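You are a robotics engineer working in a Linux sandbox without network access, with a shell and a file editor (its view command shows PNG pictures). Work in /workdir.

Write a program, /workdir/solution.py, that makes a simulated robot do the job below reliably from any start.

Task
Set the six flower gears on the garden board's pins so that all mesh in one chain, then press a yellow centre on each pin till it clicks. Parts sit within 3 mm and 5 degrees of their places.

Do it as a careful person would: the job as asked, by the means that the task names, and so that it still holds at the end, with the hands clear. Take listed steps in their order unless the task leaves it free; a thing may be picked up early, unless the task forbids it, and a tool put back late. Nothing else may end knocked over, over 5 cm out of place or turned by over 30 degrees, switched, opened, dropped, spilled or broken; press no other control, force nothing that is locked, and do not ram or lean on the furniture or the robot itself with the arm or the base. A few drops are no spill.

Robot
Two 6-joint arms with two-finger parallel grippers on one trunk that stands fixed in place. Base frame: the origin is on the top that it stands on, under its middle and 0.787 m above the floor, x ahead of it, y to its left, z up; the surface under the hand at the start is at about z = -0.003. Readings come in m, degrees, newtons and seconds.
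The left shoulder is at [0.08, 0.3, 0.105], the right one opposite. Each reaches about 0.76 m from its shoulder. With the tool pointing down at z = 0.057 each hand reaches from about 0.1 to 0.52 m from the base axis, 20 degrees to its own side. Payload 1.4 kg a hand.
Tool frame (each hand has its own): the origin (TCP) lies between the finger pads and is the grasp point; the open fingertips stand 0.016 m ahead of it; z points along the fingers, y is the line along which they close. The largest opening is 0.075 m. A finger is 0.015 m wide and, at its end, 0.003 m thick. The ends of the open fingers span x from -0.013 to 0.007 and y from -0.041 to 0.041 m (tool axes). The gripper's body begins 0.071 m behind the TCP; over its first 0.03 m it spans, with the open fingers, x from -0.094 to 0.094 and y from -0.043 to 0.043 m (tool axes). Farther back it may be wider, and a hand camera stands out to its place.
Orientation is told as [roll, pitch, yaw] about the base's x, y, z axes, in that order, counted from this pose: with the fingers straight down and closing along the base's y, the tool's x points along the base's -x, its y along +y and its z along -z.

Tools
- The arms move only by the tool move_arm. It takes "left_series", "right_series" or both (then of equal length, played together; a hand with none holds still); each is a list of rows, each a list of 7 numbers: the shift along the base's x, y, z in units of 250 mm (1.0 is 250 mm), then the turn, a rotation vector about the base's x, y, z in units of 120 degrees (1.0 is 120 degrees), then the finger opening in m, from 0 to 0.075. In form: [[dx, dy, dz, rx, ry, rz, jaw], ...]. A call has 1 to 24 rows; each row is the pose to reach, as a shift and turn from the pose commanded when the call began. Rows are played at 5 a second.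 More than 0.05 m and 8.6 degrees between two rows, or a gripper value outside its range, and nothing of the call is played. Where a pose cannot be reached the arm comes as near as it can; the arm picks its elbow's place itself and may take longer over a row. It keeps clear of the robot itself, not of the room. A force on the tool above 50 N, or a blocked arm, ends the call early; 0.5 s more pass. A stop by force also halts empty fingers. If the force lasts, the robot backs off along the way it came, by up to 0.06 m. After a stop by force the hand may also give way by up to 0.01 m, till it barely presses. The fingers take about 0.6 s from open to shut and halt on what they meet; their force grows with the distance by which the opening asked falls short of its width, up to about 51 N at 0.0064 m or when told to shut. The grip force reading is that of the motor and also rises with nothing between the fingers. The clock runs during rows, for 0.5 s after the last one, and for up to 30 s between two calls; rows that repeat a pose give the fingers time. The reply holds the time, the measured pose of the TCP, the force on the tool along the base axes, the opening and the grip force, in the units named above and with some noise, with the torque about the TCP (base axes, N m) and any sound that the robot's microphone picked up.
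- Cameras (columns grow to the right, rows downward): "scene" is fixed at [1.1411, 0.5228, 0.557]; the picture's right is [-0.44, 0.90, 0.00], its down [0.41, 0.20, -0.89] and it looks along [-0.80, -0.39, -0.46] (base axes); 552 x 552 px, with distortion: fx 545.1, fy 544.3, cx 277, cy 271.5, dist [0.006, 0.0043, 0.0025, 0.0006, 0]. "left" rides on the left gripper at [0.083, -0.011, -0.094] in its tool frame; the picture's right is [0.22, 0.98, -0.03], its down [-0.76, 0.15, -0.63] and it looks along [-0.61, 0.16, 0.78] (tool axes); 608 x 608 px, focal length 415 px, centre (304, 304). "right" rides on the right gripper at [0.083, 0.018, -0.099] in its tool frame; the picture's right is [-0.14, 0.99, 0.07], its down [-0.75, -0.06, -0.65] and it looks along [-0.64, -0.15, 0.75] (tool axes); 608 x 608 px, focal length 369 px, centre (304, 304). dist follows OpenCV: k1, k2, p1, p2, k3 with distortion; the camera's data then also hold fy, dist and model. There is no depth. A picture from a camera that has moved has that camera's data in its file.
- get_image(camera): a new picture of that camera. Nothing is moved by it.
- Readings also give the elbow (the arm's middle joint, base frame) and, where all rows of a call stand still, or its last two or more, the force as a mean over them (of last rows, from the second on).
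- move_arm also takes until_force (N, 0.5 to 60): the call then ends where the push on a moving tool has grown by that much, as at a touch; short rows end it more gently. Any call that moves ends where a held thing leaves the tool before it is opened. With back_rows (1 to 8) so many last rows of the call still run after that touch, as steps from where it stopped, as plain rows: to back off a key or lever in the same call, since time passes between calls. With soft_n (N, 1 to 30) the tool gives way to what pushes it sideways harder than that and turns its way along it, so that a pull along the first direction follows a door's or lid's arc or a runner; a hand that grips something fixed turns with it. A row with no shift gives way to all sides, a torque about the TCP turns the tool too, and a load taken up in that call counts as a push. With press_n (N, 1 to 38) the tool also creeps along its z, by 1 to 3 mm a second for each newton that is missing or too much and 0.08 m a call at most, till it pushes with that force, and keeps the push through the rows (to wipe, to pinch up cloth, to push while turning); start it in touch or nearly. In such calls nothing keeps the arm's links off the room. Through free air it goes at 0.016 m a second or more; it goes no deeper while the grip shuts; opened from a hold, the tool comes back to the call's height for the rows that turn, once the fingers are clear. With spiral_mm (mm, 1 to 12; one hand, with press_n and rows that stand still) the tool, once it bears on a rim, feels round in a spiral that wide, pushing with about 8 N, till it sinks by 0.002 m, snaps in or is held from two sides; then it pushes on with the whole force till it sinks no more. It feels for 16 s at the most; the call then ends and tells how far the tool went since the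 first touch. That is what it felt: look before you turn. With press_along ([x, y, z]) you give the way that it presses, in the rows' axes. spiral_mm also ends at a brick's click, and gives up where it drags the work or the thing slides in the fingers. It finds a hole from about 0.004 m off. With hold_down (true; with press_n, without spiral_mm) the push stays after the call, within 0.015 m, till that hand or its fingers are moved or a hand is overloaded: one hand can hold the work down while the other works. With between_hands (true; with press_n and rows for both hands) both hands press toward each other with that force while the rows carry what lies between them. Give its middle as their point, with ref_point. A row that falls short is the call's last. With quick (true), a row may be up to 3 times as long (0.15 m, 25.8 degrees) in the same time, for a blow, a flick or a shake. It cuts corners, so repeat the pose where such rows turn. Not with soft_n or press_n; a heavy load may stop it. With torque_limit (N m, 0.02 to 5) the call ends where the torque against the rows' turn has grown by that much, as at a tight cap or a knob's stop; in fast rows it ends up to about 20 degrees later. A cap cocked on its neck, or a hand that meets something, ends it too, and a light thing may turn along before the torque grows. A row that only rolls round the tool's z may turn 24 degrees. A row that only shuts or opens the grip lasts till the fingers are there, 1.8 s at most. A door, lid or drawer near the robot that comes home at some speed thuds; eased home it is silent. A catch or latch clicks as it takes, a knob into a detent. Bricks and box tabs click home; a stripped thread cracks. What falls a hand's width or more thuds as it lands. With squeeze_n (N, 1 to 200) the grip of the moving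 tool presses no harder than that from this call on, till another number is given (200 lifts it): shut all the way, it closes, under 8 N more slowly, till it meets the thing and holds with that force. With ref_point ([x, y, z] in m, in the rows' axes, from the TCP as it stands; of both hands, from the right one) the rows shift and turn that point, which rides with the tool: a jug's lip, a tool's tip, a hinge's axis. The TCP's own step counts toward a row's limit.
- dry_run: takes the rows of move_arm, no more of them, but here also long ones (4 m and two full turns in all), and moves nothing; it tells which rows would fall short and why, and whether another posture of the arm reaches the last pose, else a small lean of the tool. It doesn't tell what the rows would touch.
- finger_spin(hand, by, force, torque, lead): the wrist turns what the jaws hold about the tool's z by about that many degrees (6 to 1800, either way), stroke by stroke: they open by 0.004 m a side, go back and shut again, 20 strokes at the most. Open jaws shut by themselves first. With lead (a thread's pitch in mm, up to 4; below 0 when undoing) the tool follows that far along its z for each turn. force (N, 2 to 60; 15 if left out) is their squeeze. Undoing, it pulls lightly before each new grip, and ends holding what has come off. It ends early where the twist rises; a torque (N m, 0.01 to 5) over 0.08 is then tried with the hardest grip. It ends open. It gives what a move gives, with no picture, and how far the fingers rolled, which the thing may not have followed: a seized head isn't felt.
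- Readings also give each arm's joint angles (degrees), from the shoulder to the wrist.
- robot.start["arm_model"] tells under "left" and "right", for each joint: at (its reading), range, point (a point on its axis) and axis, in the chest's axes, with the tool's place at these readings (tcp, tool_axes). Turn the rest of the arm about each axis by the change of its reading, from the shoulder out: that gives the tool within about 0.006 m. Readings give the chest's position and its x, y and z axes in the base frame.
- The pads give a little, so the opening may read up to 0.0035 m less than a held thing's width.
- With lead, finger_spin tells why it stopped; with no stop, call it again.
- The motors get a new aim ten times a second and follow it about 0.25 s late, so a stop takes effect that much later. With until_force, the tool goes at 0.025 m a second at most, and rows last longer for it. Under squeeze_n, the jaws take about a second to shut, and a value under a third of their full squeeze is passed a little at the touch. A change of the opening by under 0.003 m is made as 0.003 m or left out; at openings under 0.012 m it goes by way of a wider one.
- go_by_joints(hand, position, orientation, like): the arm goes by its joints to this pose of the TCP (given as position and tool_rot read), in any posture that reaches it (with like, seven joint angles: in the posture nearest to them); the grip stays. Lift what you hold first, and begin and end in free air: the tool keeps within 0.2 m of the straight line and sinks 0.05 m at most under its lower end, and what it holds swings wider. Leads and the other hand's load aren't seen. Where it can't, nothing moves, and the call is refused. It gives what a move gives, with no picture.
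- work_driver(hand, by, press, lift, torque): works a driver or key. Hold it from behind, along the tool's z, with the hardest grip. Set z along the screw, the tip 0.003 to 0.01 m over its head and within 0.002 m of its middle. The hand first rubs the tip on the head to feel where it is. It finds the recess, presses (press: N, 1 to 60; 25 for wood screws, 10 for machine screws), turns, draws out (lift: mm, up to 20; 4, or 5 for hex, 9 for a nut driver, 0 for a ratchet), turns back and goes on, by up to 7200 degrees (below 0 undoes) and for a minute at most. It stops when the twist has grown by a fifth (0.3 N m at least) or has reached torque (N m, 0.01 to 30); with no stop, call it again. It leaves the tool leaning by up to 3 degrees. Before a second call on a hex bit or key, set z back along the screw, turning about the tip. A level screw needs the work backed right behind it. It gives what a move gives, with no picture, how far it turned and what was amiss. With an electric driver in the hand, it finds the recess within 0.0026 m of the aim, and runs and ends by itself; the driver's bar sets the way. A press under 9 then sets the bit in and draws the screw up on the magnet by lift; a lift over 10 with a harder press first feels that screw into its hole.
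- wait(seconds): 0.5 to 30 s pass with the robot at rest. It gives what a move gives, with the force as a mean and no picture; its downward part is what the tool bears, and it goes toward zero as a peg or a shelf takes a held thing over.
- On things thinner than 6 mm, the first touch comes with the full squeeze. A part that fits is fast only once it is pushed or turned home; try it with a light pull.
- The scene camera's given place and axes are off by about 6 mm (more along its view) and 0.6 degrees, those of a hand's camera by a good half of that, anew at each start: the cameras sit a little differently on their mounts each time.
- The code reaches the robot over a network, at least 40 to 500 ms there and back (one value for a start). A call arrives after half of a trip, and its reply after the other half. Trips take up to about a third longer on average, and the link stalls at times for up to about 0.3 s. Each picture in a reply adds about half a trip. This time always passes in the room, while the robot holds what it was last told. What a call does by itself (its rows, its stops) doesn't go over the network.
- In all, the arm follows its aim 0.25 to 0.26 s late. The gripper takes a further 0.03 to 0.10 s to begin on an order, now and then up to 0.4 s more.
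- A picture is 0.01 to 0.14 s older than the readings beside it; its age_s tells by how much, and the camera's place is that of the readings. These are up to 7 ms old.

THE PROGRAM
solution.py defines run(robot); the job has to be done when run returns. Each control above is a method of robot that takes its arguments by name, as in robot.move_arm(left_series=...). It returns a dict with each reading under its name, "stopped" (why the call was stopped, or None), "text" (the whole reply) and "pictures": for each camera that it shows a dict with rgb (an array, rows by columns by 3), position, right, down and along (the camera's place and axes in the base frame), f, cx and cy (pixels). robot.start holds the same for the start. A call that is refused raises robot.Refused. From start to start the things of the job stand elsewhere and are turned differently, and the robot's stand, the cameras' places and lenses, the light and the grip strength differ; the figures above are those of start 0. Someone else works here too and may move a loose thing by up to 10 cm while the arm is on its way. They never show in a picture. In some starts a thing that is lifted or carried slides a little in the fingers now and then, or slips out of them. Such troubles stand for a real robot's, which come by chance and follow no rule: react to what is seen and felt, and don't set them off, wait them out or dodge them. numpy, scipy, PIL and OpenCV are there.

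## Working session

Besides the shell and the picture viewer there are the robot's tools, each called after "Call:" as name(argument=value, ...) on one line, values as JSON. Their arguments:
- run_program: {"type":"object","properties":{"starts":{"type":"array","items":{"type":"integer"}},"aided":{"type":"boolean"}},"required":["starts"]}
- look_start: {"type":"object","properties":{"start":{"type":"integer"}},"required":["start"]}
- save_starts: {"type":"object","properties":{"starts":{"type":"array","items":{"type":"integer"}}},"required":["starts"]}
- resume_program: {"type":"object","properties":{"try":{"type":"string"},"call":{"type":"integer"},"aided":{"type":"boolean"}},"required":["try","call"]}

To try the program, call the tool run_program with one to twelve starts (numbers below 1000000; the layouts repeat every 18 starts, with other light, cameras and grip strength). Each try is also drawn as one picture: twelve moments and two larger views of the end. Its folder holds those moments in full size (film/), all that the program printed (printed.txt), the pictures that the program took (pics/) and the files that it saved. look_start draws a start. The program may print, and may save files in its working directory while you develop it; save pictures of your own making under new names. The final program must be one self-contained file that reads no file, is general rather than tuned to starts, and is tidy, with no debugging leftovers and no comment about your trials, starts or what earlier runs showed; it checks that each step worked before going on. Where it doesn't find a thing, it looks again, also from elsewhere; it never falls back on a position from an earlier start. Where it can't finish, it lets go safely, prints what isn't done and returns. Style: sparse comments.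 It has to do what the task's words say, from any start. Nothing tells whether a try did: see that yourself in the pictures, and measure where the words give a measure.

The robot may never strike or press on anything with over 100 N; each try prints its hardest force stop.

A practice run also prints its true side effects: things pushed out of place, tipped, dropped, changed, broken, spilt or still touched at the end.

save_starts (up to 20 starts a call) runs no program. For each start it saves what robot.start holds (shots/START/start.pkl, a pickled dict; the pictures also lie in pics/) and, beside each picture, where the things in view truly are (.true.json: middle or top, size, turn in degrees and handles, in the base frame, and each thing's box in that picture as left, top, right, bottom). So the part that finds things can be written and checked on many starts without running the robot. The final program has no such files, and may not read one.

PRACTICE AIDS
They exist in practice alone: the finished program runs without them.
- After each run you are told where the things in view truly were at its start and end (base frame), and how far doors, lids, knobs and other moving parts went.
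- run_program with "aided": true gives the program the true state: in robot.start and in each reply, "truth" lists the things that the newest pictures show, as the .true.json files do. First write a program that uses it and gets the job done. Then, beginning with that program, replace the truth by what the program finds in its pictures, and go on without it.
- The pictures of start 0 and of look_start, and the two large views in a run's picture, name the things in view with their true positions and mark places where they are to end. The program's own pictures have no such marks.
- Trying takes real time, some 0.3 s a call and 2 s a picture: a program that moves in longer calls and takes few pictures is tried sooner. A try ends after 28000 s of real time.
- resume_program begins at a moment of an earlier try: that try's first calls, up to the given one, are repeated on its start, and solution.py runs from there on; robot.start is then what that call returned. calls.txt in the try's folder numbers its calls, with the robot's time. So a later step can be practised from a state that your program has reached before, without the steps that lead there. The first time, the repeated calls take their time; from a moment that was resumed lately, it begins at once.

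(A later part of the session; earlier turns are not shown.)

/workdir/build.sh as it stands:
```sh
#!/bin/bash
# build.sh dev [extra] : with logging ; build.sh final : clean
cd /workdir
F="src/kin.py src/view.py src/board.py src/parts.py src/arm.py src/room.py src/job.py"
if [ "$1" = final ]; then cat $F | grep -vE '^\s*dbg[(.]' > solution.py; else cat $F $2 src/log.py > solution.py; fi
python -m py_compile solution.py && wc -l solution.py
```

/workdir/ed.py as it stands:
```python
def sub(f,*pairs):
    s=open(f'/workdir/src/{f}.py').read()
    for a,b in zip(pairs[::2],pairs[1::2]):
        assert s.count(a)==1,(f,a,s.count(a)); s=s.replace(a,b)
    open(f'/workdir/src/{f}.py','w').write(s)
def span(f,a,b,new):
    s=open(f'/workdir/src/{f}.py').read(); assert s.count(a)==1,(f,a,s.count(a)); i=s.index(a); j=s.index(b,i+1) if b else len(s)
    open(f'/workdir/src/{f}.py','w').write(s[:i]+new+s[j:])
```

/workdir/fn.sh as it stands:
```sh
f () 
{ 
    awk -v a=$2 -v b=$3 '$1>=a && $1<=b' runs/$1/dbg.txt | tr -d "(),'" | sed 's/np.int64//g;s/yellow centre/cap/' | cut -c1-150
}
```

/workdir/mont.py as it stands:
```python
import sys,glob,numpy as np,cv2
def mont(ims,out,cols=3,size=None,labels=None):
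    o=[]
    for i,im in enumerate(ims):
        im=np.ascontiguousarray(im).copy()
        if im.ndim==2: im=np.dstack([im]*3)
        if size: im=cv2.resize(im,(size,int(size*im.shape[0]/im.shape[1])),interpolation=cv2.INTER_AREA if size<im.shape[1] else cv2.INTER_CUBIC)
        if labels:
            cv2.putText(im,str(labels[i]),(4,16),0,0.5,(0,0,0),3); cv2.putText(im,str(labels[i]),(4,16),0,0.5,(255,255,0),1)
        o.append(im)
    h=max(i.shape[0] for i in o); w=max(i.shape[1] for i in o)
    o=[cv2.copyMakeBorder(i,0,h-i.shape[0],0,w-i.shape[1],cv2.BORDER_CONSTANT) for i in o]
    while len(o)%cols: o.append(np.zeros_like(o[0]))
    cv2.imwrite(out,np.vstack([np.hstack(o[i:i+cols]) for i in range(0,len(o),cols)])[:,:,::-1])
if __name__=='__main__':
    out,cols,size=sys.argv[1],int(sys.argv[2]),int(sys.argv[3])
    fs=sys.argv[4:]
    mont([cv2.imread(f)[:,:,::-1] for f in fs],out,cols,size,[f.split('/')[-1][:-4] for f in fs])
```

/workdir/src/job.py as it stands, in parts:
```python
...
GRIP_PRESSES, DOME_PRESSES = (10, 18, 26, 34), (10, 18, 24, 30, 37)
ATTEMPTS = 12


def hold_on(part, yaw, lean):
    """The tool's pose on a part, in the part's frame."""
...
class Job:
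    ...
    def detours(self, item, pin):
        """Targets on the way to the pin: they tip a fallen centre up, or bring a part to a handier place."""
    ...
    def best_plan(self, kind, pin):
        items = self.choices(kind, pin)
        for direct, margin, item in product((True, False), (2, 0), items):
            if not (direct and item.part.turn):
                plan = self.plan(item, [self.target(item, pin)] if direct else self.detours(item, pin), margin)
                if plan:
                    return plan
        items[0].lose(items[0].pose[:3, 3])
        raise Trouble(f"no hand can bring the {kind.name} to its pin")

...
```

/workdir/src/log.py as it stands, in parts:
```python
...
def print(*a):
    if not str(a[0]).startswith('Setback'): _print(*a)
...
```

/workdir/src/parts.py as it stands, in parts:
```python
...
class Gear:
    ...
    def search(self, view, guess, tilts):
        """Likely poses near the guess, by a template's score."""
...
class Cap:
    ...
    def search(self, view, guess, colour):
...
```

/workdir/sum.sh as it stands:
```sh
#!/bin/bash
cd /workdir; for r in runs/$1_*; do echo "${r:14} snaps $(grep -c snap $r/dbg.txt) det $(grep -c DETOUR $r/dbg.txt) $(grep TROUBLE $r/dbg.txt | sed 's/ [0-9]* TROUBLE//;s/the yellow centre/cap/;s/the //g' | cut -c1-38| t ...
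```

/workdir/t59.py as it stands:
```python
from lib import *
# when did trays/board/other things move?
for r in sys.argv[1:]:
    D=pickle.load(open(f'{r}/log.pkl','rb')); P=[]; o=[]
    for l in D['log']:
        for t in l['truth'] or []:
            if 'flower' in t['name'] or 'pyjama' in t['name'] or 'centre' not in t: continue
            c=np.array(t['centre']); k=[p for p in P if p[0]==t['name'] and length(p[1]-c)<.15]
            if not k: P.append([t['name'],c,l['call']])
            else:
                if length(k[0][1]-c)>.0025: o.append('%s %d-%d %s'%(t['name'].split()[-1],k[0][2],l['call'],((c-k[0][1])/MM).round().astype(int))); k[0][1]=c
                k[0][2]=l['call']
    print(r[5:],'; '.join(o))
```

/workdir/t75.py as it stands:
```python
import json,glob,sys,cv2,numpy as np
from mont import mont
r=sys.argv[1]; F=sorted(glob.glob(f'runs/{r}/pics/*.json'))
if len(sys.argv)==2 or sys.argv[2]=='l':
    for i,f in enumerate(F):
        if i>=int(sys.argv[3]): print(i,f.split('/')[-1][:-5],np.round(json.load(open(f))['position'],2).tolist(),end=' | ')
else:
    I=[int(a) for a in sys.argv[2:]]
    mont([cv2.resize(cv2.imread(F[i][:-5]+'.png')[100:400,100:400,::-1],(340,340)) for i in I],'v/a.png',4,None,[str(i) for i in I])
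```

View /workdir/v/b.png

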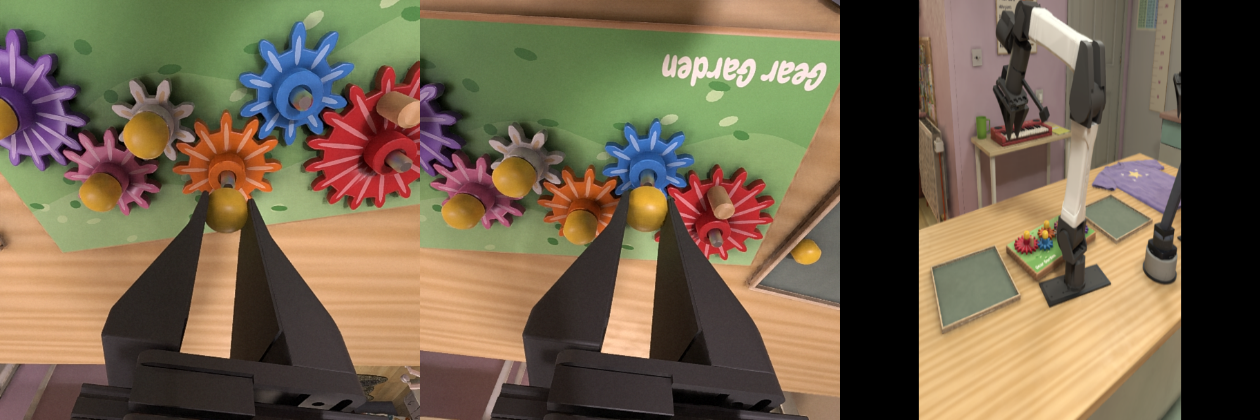

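```bash
cd /workdir && python t75.py 039_start201 62 63 64 65 66 67 68 70; sed -n 155,185p runs/039_start201/calls.txt | tr '\n' ';'
```

```text
155 300.9 s get_image;156 304.2 s move_arm;157 306.4 s move_arm;158 308.5 s move_arm;159 308.8 s get_image;160 312.1 s move_arm;161 314.9 s move_arm;162 317.1 s move_arm;163 317.4 s get_image;164 319.4 s move_arm;165 321.4 s move_arm;166 322.8 s move_arm;167 326.8 s move_arm;168 327.1 s get_image;169 332.9 s move_arm;170 333.9 s move_arm;171 334.2 s get_image;172 343.8 s move_arm;173 344.1 s get_image;174 346.9 s move_arm;175 347.2 s get_image;176 349.1 s move_arm;177 350.1 s move_arm;178 351.4 s move_arm;179 353.6 s move_arm;180 353.9 s get_image;181 355.8 s move_arm;182 356.1 s get_image;183 359.2 s move_arm;184 359.5 s get_image;185 361.7 s move_arm;
```

View /workdir/v/a.png

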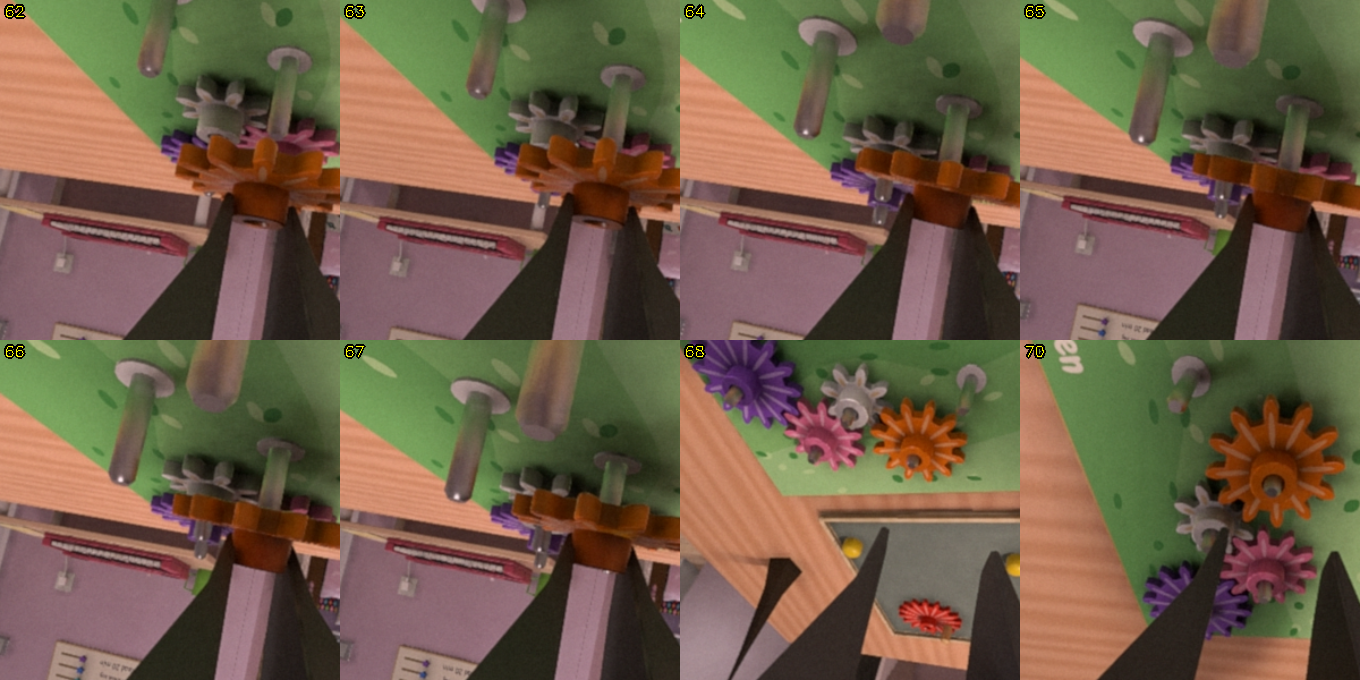

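```bash
cd /workdir && cat > t81.py <<'E'
import glob,re,collections,sys
S=collections.defaultdict(lambda:[0,[]])
for f in sorted(glob.glob('runs/0*/dbg.txt')):
    if int(f[5:8])<int(sys.argv[1]): continue
    cur=None;key=None
    for l in open(f):
        m=re.search(r"plan \w+ (\w+) (\d+) \('(\w+)', (-?\d+)",l)
        if m: cur=(m[1],'det' if 'DETOUR' in l else 'dir',max(int(m[4]),15)) if m[2]=='0' else None; key=None; last=cur
        if ' width ' in l and cur: key=cur; S[key][0]+=1; cur=None
        if 'TROUBLE' in l and key:
            w=re.search("missed|go down|click|stuck|doesn't sit|another grip|wasn't gripped|board isn't|can't reach",l)
            if w: S[key][1].append(f[5:8]+'_'+f.split('start')[1].split('/')[0]+' '+w[0])
            key=None
for k in sorted(S): print(k,S[k][0],len(S[k][1]),S[k][1][:6])
E
python t81.py 20
```

```text
('centre', 'dir', 15) 475 10 ['021_13 missed', '021_4 missed', '021_4 missed', '021_4 missed', '023_109 missed', '025_119 missed']
('centre', 'dir', 20) 62 2 ["025_121 board isn't", '034_140 missed']
('centre', 'dir', 25) 67 7 ['033_159 click', '033_159 click', '033_159 click', "033_159 board isn't", '034_140 click', '034_158 click']
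('centre', 'dir', 30) 23 1 ["026_132 wasn't gripped"]
('centre', 'dir', 35) 5 0 []
('centre', 'dir', 40) 7 1 ['033_158 click']
('centre', 'dir', 45) 9 4 ['032_158 missed', '032_158 missed', '034_158 click', '038_194 missed']
('gear', 'det', 40) 2 0 []
('gear', 'dir', 15) 335 4 ["021_16 board isn't", "021_16 board isn't", "021_16 board isn't", '035_158 missed']
('gear', 'dir', 20) 73 0 []
('gear', 'dir', 25) 61 0 []
('gear', 'dir', 30) 57 1 ["024_114 doesn't sit"]
('gear', 'dir', 35) 41 2 ['023_108 missed', '027_145 missed']
('gear', 'dir', 40) 7 0 []
('gear', 'dir', 45) 7 0 []
```

```bash
cd /workdir && python - <<'E'
from ed import *
sub('job',"""self.detours(item, pin), margin)
                if plan:
""","""self.detours(item, pin), margin)
                if plan and direct and plan.lean >= STEEP and not item.put_down:
                    plan = self.plan(item, self.detours(item, pin), margin) or plan
                if plan:
""","""ATTEMPTS = 12
""","""ATTEMPTS = 12
# From this lean of the tool on, its camera sees a held part too nearly edge-on to line it up well with a pin.
STEEP = 40
""")
E
grep -E "plan \w+ \w+ 0 \('\w+', 4[05]" runs/0[23]*/dbg.txt | sed -E 's/runs\/[0-9]+_start([0-9]+).*plan (\w+).*/\1 \2/' | awk '{print $1%18, $2}' | sort | uniq -c | tr '\n' ';'; ./build.sh dev
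```

```text
      3 1 purple;      3 1 yellow;     29 14 yellow;      3 15 white;      4 3 orange;     17 6 red;      2 6 yellow;2177 solution.py
```

Call:
run_program(starts=[201,204,212,219,222,230], aided=true)

```text
start 201: the program ran to its end; ended at 659 s after 356 calls; force stops 0; side effects: none; picture: runs/040_start201/film.png
truly, at the start (base frame, m): garden board middle [0.39, 0.228, 0.021], turned 8.0 degrees; red flower gear middle [0.381, 0.547, 0.014], turned 162.0 degrees; blue flower gear middle [0.28, 0.513, 0.008], turned 87.0 degrees; orange flower gear middle [0.409, -0.225, 0.008], turned -15.0 degrees; white flower gear middle [0.373, 0.442, 0.008], turned -32.0 degrees; pink flower gear middle [0.405, -0.1, 0.008], turned -73.0 degrees; purple flower gear middle [0.289, -0.222, 0.008], turned 96.0 degrees; flower centre middle [0.454, 0.412, 0.006], turned -58.0 degrees; flower centre middle [0.285, 0.405, 0.006], turned 54.0 degrees; flower centre middle [0.306, 0.447, 0.006], turned -17.0 degrees; flower centre middle [0.327, -0.121, 0.006], turned 106.0 degrees; flower centre middle [0.328, -0.013, 0.002], turned -95.0 degrees; flower centre middle [0.289, -0.162, 0.006], turned 62.0 degrees; activity tray middle [0.333, 0.475, -0.001], turned -81.0 degrees; seeds tin middle [0.074, 0.496, 0.051], turned 172.0 degrees; activity tray middle [0.343, -0.169, -0.001], turned -89.0 degrees
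truly, at the end (base frame, m): garden board middle [0.39, 0.228, 0.021], turned 8.0 degrees; red flower gear middle [0.293, 0.244, 0.033], turned 125.0 degrees; blue flower gear middle [0.346, 0.211, 0.027], turned 59.0 degrees; orange flower gear middle [0.38, 0.251, 0.027], turned 27.0 degrees; white flower gear middle [0.418, 0.222, 0.027], turned -22.0 degrees; pink flower gear middle [0.452, 0.253, 0.027], turned -41.0 degrees; purple flower gear middle [0.491, 0.21, 0.027], turned 140.0 degrees; flower centre middle [0.418, 0.222, 0.046], turned -96.0 degrees; flower centre middle [0.294, 0.244, 0.046], turned 1.0 degrees; flower centre middle [0.451, 0.253, 0.046], turned -54.0 degrees; flower centre middle [0.346, 0.211, 0.046], turned 146.0 degrees; flower centre middle [0.491, 0.209, 0.046], turned -57.0 degrees; flower centre middle [0.38, 0.251, 0.046], turned 117.0 degrees; activity tray middle [0.333, 0.475, -0.001], turned -81.0 degrees; seeds tin middle [0.074, 0.496, 0.051], turned 172.0 degrees; purple pyjama top middle [0.525, -0.499, -0.004], its own corners (two of the hem, then the upper outer ends) [[0.249, -0.341, -0.005], [0.283, -0.705, -0.003], [0.677, -0.76, -0.003], [0.625, -0.214, -0.003]], the middle of its top edge [0.748, -0.478, -0.005], 100% lying open

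start 204: the program ran to its end; ended at 686 s after 369 calls; force stops 0; side effects: none; picture: runs/040_start204/film.png
truly, at the start (base frame, m): garden board middle [0.46, -0.055, 0.02], turned -177.0 degrees; red flower gear middle [0.414, 0.358, 0.018], turned -151.0 degrees; blue flower gear middle [0.395, -0.314, 0.006], turned -11.0 degrees; orange flower gear middle [0.394, -0.421, 0.006], turned -20.0 degrees; white flower gear middle [0.479, 0.242, 0.012], turned -146.0 degrees; pink flower gear middle [0.277, 0.311, 0.006], turned -111.0 degrees; purple flower gear middle [0.289, -0.41, 0.006], turned 91.0 degrees; flower centre middle [0.331, 0.228, 0.004], turned 130.0 degrees; flower centre middle [0.294, 0.176, 0.004], turned 137.0 degrees; flower centre middle [0.298, 0.215, 0.004], turned -73.0 degrees; flower centre middle [0.327, -0.321, 0.004], turned -32.0 degrees; flower centre middle [0.468, -0.329, -0.001], turned 150.0 degrees; flower centre middle [0.272, -0.321, 0.004], turned -51.0 degrees; activity tray middle [0.357, 0.278, -0.003], turned -69.0 degrees; activity tray middle [0.339, -0.367, -0.003], turned -94.0 degrees; folded pyjama top middle [0.62, 0.132, -0.181]
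truly, at the end (base frame, m): garden board middle [0.46, -0.055, 0.02], turned -177.0 degrees; red flower gear middle [0.564, -0.081, 0.034], turned 116.0 degrees; blue flower gear middle [0.51, -0.04, 0.027], turned 23.0 degrees; orange flower gear middle [0.469, -0.081, 0.027], turned 18.0 degrees; white flower gear middle [0.431, -0.046, 0.027], turned 160.0 degrees; pink flower gear middle [0.391, -0.077, 0.027], turned -166.0 degrees; purple flower gear middle [0.351, -0.025, 0.027], turned 166.0 degrees; flower centre middle [0.43, -0.046, 0.048], turned 44.0 degrees; flower centre middle [0.51, -0.04, 0.048], turned 140.0 degrees; flower centre middle [0.351, -0.025, 0.048], turned -116.0 degrees; flower centre middle [0.564, -0.081, 0.048], turned 1.0 degrees; flower centre middle [0.469, -0.081, 0.048], turned -177.0 degrees; flower centre middle [0.391, -0.077, 0.048], turned -18.0 degrees; activity tray middle [0.338, -0.367, -0.003], turned -93.0 degrees; activity tray middle [0.357, 0.278, -0.003], turned -69.0 degrees; purple pyjama top middle [0.484, -0.718, -0.007], its own corners (two of the hem, then the upper outer ends) [[0.227, -0.532, -0.008], [0.222, -0.896, -0.007], [0.607, -0.994, -0.007], [0.615, -0.445, -0.007]], the middle of its top edge [0.708, -0.721, -0.008], 100% lying open

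start 212: the program ran to its end; ended at 728 s after 390 calls; force stops 0; side effects: none; picture: runs/040_start212/film.png
truly, at the start (base frame, m): garden board middle [0.479, 0.185, 0.028], turned 161.0 degrees; red flower gear middle [0.557, 0.56, 0.021], turned 172.0 degrees; blue flower gear middle [0.427, 0.587, 0.014], turned -107.0 degrees; orange flower gear middle [0.356, -0.212, 0.014], turned -42.0 degrees; white flower gear middle [0.526, 0.442, 0.014], turned 8.0 degrees; pink flower gear middle [0.405, -0.107, 0.014], turned -38.0 degrees; purple flower gear middle [0.253, -0.156, 0.014], turned 69.0 degrees; flower centre middle [0.583, 0.647, 0.007], turned -117.0 degrees; flower centre middle [0.504, 0.601, 0.012], turned 39.0 degrees; flower centre middle [0.491, 0.475, 0.012], turned -38.0 degrees; flower centre middle [0.371, 0.031, 0.007], turned 114.0 degrees; flower centre middle [0.305, -0.047, 0.012], turned 67.0 degrees; flower centre middle [0.318, 0.044, 0.007], turned 94.0 degrees; activity tray middle [0.323, -0.133, 0.004], turned -116.0 degrees; purple pyjama top middle [0.369, -0.499, 0.001], its own corners (two of the hem, then the upper outer ends) [[0.164, -0.257, 0.0], [0.072, -0.61, 0.002], [0.422, -0.797, 0.001], [0.562, -0.266, 0.001]], the middle of its top edge [0.586, -0.556, 0.0], 100% lying open; activity tray middle [0.502, 0.513, 0.004], turned -109.0 degrees
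truly, at the end (base frame, m): garden board middle [0.479, 0.185, 0.028], turned 161.0 degrees; red flower gear middle [0.558, 0.127, 0.042], turned 150.0 degrees; blue flower gear middle [0.526, 0.18, 0.035], turned -159.0 degrees; orange flower gear middle [0.478, 0.16, 0.035], turned 9.0 degrees; white flower gear middle [0.457, 0.204, 0.035], turned -17.0 degrees; pink flower gear middle [0.414, 0.191, 0.035], turned -7.0 degrees; purple flower gear middle [0.397, 0.249, 0.035], turned 132.0 degrees; flower centre middle [0.583, 0.647, 0.007], turned -117.0 degrees; flower centre middle [0.397, 0.249, 0.055], turned -28.0 degrees; flower centre middle [0.413, 0.191, 0.055], turned -73.0 degrees; flower centre middle [0.478, 0.16, 0.055], turned 141.0 degrees; flower centre middle [0.457, 0.203, 0.055], turned 109.0 degrees; flower centre middle [0.526, 0.181, 0.055], turned 119.0 degrees; purple pyjama top middle [0.369, -0.499, 0.001], its own corners (two of the hem, then the upper outer ends) [[0.164, -0.257, 0.0], [0.072, -0.61, 0.002], [0.422, -0.797, 0.001], [0.562, -0.266, 0.001]], the middle of its top edge [0.586, -0.556, 0.0], 100% lying open; activity tray middle [0.502, 0.513, 0.004], turned -109.0 degrees; activity tray middle [0.323, -0.133, 0.004], turned -116.0 degrees
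Not done: 1 of the centres are not on their pins.

start 219: the program ran to its end; ended at 606 s after 373 calls; force stops 0; side effects: none; picture: runs/040_start219/film.png
truly, at the start (base frame, m): garden board middle [0.39, 0.228, 0.021], turned 8.0 degrees; red flower gear middle [0.381, 0.547, 0.014], turned 162.0 degrees; blue flower gear middle [0.28, 0.513, 0.008], turned 87.0 degrees; orange flower gear middle [0.409, -0.225, 0.008], turned -15.0 degrees; white flower gear middle [0.373, 0.442, 0.008], turned -32.0 degrees; pink flower gear middle [0.405, -0.1, 0.008], turned -73.0 degrees; purple flower gear middle [0.289, -0.222, 0.008], turned 96.0 degrees; flower centre middle [0.454, 0.412, 0.006], turned -58.0 degrees; flower centre middle [0.285, 0.405, 0.006], turned 54.0 degrees; flower centre middle [0.306, 0.447, 0.006], turned -17.0 degrees; flower centre middle [0.327, -0.121, 0.006], turned 106.0 degrees; flower centre middle [0.328, -0.013, 0.002], turned -95.0 degrees; flower centre middle [0.289, -0.162, 0.006], turned 62.0 degrees; activity tray middle [0.333, 0.475, -0.001], turned -81.0 degrees; seeds tin middle [0.074, 0.496, 0.051], turned 172.0 degrees; activity tray middle [0.343, -0.169, -0.001], turned -89.0 degrees
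truly, at the end (base frame, m): garden board middle [0.39, 0.228, 0.021], turned 8.0 degrees; red flower gear middle [0.294, 0.244, 0.033], turned 125.0 degrees; blue flower gear middle [0.346, 0.211, 0.027], turned 58.0 degrees; orange flower gear middle [0.38, 0.251, 0.027], turned 27.0 degrees; white flower gear middle [0.418, 0.222, 0.027], turned -22.0 degrees; pink flower gear middle [0.451, 0.253, 0.027], turned -40.0 degrees; purple flower gear middle [0.491, 0.209, 0.027], turned 140.0 degrees; flower centre middle [0.346, 0.211, 0.046], turned -95.0 degrees; flower centre middle [0.418, 0.222, 0.046], turned 1.0 degrees; flower centre middle [0.451, 0.253, 0.046], turned -53.0 degrees; flower centre middle [0.491, 0.209, 0.046], turned 160.0 degrees; flower centre middle [0.294, 0.244, 0.046], turned -28.0 degrees; flower centre middle [0.38, 0.251, 0.046], turned 117.0 degrees; activity tray middle [0.333, 0.475, -0.001], turned -81.0 degrees; seeds tin middle [0.074, 0.496, 0.051], turned 172.0 degrees; purple pyjama top middle [0.525, -0.499, -0.004], its own corners (two of the hem, then the upper outer ends) [[0.249, -0.341, -0.005], [0.283, -0.705, -0.003], [0.677, -0.76, -0.003], [0.625, -0.214, -0.003]], the middle of its top edge [0.748, -0.478, -0.005], 100% lying open

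start 222: the program ran to its end; ended at 675 s after 366 calls; force stops 0; side effects: none; picture: runs/040_start222/film.png
truly, at the start (base frame, m): garden board middle [0.46, -0.055, 0.02], turned -177.0 degrees; red flower gear middle [0.415, 0.358, 0.018], turned -151.0 degrees; blue flower gear middle [0.395, -0.314, 0.006], turned -11.0 degrees; orange flower gear middle [0.394, -0.421, 0.006], turned -20.0 degrees; white flower gear middle [0.479, 0.242, 0.012], turned -146.0 degrees; pink flower gear middle [0.277, 0.311, 0.006], turned -111.0 degrees; purple flower gear middle [0.289, -0.41, 0.006], turned 91.0 degrees; flower centre middle [0.331, 0.228, 0.004], turned 130.0 degrees; flower centre middle [0.294, 0.176, 0.004], turned 137.0 degrees; flower centre middle [0.298, 0.215, 0.004], turned -73.0 degrees; flower centre middle [0.327, -0.321, 0.004], turned -32.0 degrees; flower centre middle [0.467, -0.33, -0.001], turned 145.0 degrees; flower centre middle [0.272, -0.321, 0.004], turned -51.0 degrees; activity tray middle [0.357, 0.278, -0.003], turned -69.0 degrees; activity tray middle [0.339, -0.367, -0.003], turned -94.0 degrees; folded pyjama top middle [0.62, 0.132, -0.181]
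truly, at the end (base frame, m): garden board middle [0.46, -0.055, 0.02], turned -177.0 degrees; red flower gear middle [0.564, -0.081, 0.034], turned 152.0 degrees; blue flower gear middle [0.51, -0.04, 0.027], turned 38.0 degrees; orange flower gear middle [0.469, -0.081, 0.027], turned 6.0 degrees; white flower gear middle [0.431, -0.046, 0.027], turned 179.0 degrees; pink flower gear middle [0.39, -0.077, 0.027], turned -178.0 degrees; purple flower gear middle [0.35, -0.025, 0.027], turned 151.0 degrees; flower centre middle [0.51, -0.04, 0.048], turned 40.0 degrees; flower centre middle [0.351, -0.025, 0.048], turned 65.0 degrees; flower centre middle [0.43, -0.046, 0.048], turned -116.0 degrees; flower centre middle [0.391, -0.077, 0.048], turned 1.0 degrees; flower centre middle [0.564, -0.081, 0.048], turned 148.0 degrees; flower centre middle [0.469, -0.081, 0.048], turned -20.0 degrees; activity tray middle [0.338, -0.367, -0.003], turned -93.0 degrees; activity tray middle [0.357, 0.278, -0.003], turned -69.0 degrees; purple pyjama top middle [0.484, -0.718, -0.007], its own corners (two of the hem, then the upper outer ends) [[0.227, -0.532, -0.008], [0.222, -0.896, -0.007], [0.607, -0.994, -0.007], [0.615, -0.445, -0.007]], the middle of its top edge [0.708, -0.721, -0.008], 100% lying open

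start 230: the program ran to its end; ended at 604 s after 366 calls; force stops 0; side effects: none; picture: runs/040_start230/film.png
truly, at the start (base frame, m): garden board middle [0.479, 0.185, 0.028], turned 161.0 degrees; red flower gear middle [0.557, 0.56, 0.021], turned 172.0 degrees; blue flower gear middle [0.427, 0.587, 0.014], turned -107.0 degrees; orange flower gear middle [0.356, -0.212, 0.014], turned -42.0 degrees; white flower gear middle [0.526, 0.442, 0.014], turned 8.0 degrees; pink flower gear middle [0.405, -0.107, 0.014], turned -38.0 degrees; purple flower gear middle [0.253, -0.156, 0.014], turned 69.0 degrees; flower centre middle [0.583, 0.647, 0.007], turned -117.0 degrees; flower centre middle [0.504, 0.601, 0.012], turned 39.0 degrees; flower centre middle [0.491, 0.475, 0.012], turned -38.0 degrees; flower centre middle [0.371, 0.031, 0.007], turned 114.0 degrees; flower centre middle [0.305, -0.047, 0.012], turned 67.0 degrees; flower centre middle [0.318, 0.044, 0.007], turned 94.0 degrees; activity tray middle [0.323, -0.133, 0.004], turned -116.0 degrees; purple pyjama top middle [0.369, -0.499, 0.001], its own corners (two of the hem, then the upper outer ends) [[0.164, -0.257, 0.0], [0.072, -0.61, 0.002], [0.422, -0.797, 0.001], [0.562, -0.266, 0.001]], the middle of its top edge [0.586, -0.556, 0.0], 100% lying open; activity tray middle [0.502, 0.513, 0.004], turned -109.0 degrees
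truly, at the end (base frame, m): garden board middle [0.479, 0.185, 0.028], turned 161.0 degrees; red flower gear middle [0.558, 0.127, 0.042], turned 149.0 degrees; blue flower gear middle [0.526, 0.181, 0.035], turned -159.0 degrees; orange flower gear middle [0.478, 0.161, 0.035], turned 9.0 degrees; white flower gear middle [0.457, 0.203, 0.035], turned -16.0 degrees; pink flower gear middle [0.414, 0.191, 0.035], turned -11.0 degrees; purple flower gear middle [0.398, 0.249, 0.035], turned 133.0 degrees; flower centre middle [0.558, 0.127, 0.055], turned 135.0 degrees; flower centre middle [0.457, 0.203, 0.055], turned -10.0 degrees; flower centre middle [0.413, 0.191, 0.055], turned -73.0 degrees; flower centre middle [0.526, 0.181, 0.055], turned 141.0 degrees; flower centre middle [0.397, 0.249, 0.055], turned 108.0 degrees; flower centre middle [0.478, 0.16, 0.055], turned 118.0 degrees; purple pyjama top middle [0.369, -0.499, 0.001], its own corners (two of the hem, then the upper outer ends) [[0.164, -0.257, 0.0], [0.072, -0.61, 0.002], [0.422, -0.797, 0.001], [0.562, -0.266, 0.001]], the middle of its top edge [0.586, -0.556, 0.0], 100% lying open; activity tray middle [0.502, 0.513, 0.004], turned -109.0 degrees; activity tray middle [0.323, -0.133, 0.004], turned -116.0 degrees
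```

```bash
cd /workdir && cp final_v3.py solution.py; ./sum.sh 040 | cut -c1-200; . ./fn.sh; grep -n "found yellow" runs/040_start212/dbg.txt | head -2; f 040_start212 312 392 | grep -vE "board|OFF|grip " | head -40
```

```text
201 snaps 6 det 1 
204 snaps 6 det 1 
212 snaps 5 det 0 169 blue gear isn't where it was;324 no hand can bring cap to its pin;329 no hand can bring cap to its pin;335 no hand can bring cap to its pin;341 no hand can bring cap to its pin;3
219 snaps 6 det 1 190 blue gear isn't where it was;
222 snaps 6 det 1 
230 snaps 6 det 3 
10:73 108 found yellow centre [(0.94, 0), (0.94, 0), (0.91, 0), (0.89, 0), (0.88, 86), (0.87, 0), (0.41, 86), (0.34, 0)]
107:175 286 found yellow centre [(0.92, 0), (0.88, 0), (0.3, 0)]
319 511 press 10 None [1.6 0.4 10.6] [-0.4 -0.1 -1.6] 18.5
320 512 press 18 None [-2.7 0.8 14.8] [-1.0 0.2 -3.7] 18.5
321 514 press 26 snap [-0.2 0.9 22.9] [-2.1 -0.0 -7.2] 18.5
324 520 TROUBLE no hand can bring the cap to its pin
329 536 found cap [0.86 0]
329 536 TROUBLE no hand can bring the cap to its pin
335 555 found cap [0.86 0]
335 555 TROUBLE no hand can bring the cap to its pin
341 574 found cap [0.88 86]
341 574 TROUBLE no hand can bring the cap to its pin
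347 592 found cap [0.85 0]
347 592 TROUBLE no hand can bring the cap to its pin
353 611 found cap [0.87 86]
353 611 TROUBLE no hand can bring the cap to its pin
359 628 found cap [0.86 0]
359 628 TROUBLE no hand can bring the cap to its pin
365 647 found cap [0.88 86]
365 647 TROUBLE no hand can bring the cap to its pin
371 664 found cap [0.87 86]
371 664 TROUBLE no hand can bring the cap to its pin
377 682 found cap [0.84 0]
377 682 TROUBLE no hand can bring the cap to its pin
383 702 found cap [0.82 0]
383 702 TROUBLE no hand can bring the cap to its pin
389 721 found cap [0.87 0]
389 721 TROUBLE no hand can bring the cap to its pin
390 728 cpu 149.954 pictures 140
```

```bash
cd /workdir && ls && grep -n clutter runs/040_start212/dbg.txt | head
```

```text
R.pkl
__pycache__
build.sh
byc.py
capset6221.pkl
capset6222.pkl
crop.py
dump.py
e1.py
e10.py
e11.py
e12.py
e13.py
e2.py
e3.py
e4.py
e5.py
e6.py
e7.py
e8.py
e9.py
ed.py
final_v1.py
final_v2.py
final_v3.py
fn.sh
lg.sh
lib.py
mont.py
pics
press.pkl
runs
shots
show.py
solution.py
src
src_old1
src_old10
src_old2
src_old3
src_old4
src_old5
src_old6
src_old7
src_old8
src_old9
start0
sum.sh
t1.py
t10.py
t11.py
t12.py
t13.py
t14.py
t15.py
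t16.py
t17.py
t18.py
t19.py
t2.py
t20.py
t21.py
t22.py
t23.py
t24.py
t25.py
t26.py
t27.py
t28.py
t29.py
t3.py
t30.py
t31.py
t32.py
t33.py
t34.py
t35.py
t36.py
t37.py
t38.py
t39.py
t4.py
t40.py
t41.py
t42.py
t43.py
t44.py
t45.py
t46.py
t47.py
t48.py
t49.py
t5.py
t50.py
t51.py
t52.py
t53.py
t54.py
t55.py
t56.py
t57.py
t58.py
t59.py
t6.py
t60.py
t61.py
t62.py
t63.py
t64.py
t65.py
t66.py
t67.py
t68.py
t69.py
t7.py
t70.py
t71.py
t72.py
t73.py
t74.py
t75.py
t76.py
t77.py
t78.py
t79.py
t8.py
t80.py
t81.py
t9.py
tr.sh
turnset.pkl
v
11:73 108 clutter [[0.81, -0.18, 0.17, 0.04, 0.04], [0.77, -0.0, 0.15, 0.02, 0.0], [0.83, 0.41, 0.1, 0.05, 0.01], [0.69, 0.76, 0.22, 0.09, 0.15], [0.11, 0.74, 0.22, 0.0, 0.0], [0.49, 0.8, 0.23, 0.05, 0.02], [0.19, 0.81, 0.15, 0.1, 0.03], [0.36, 0.82, 0.12, 0.04, 0.02]]
```

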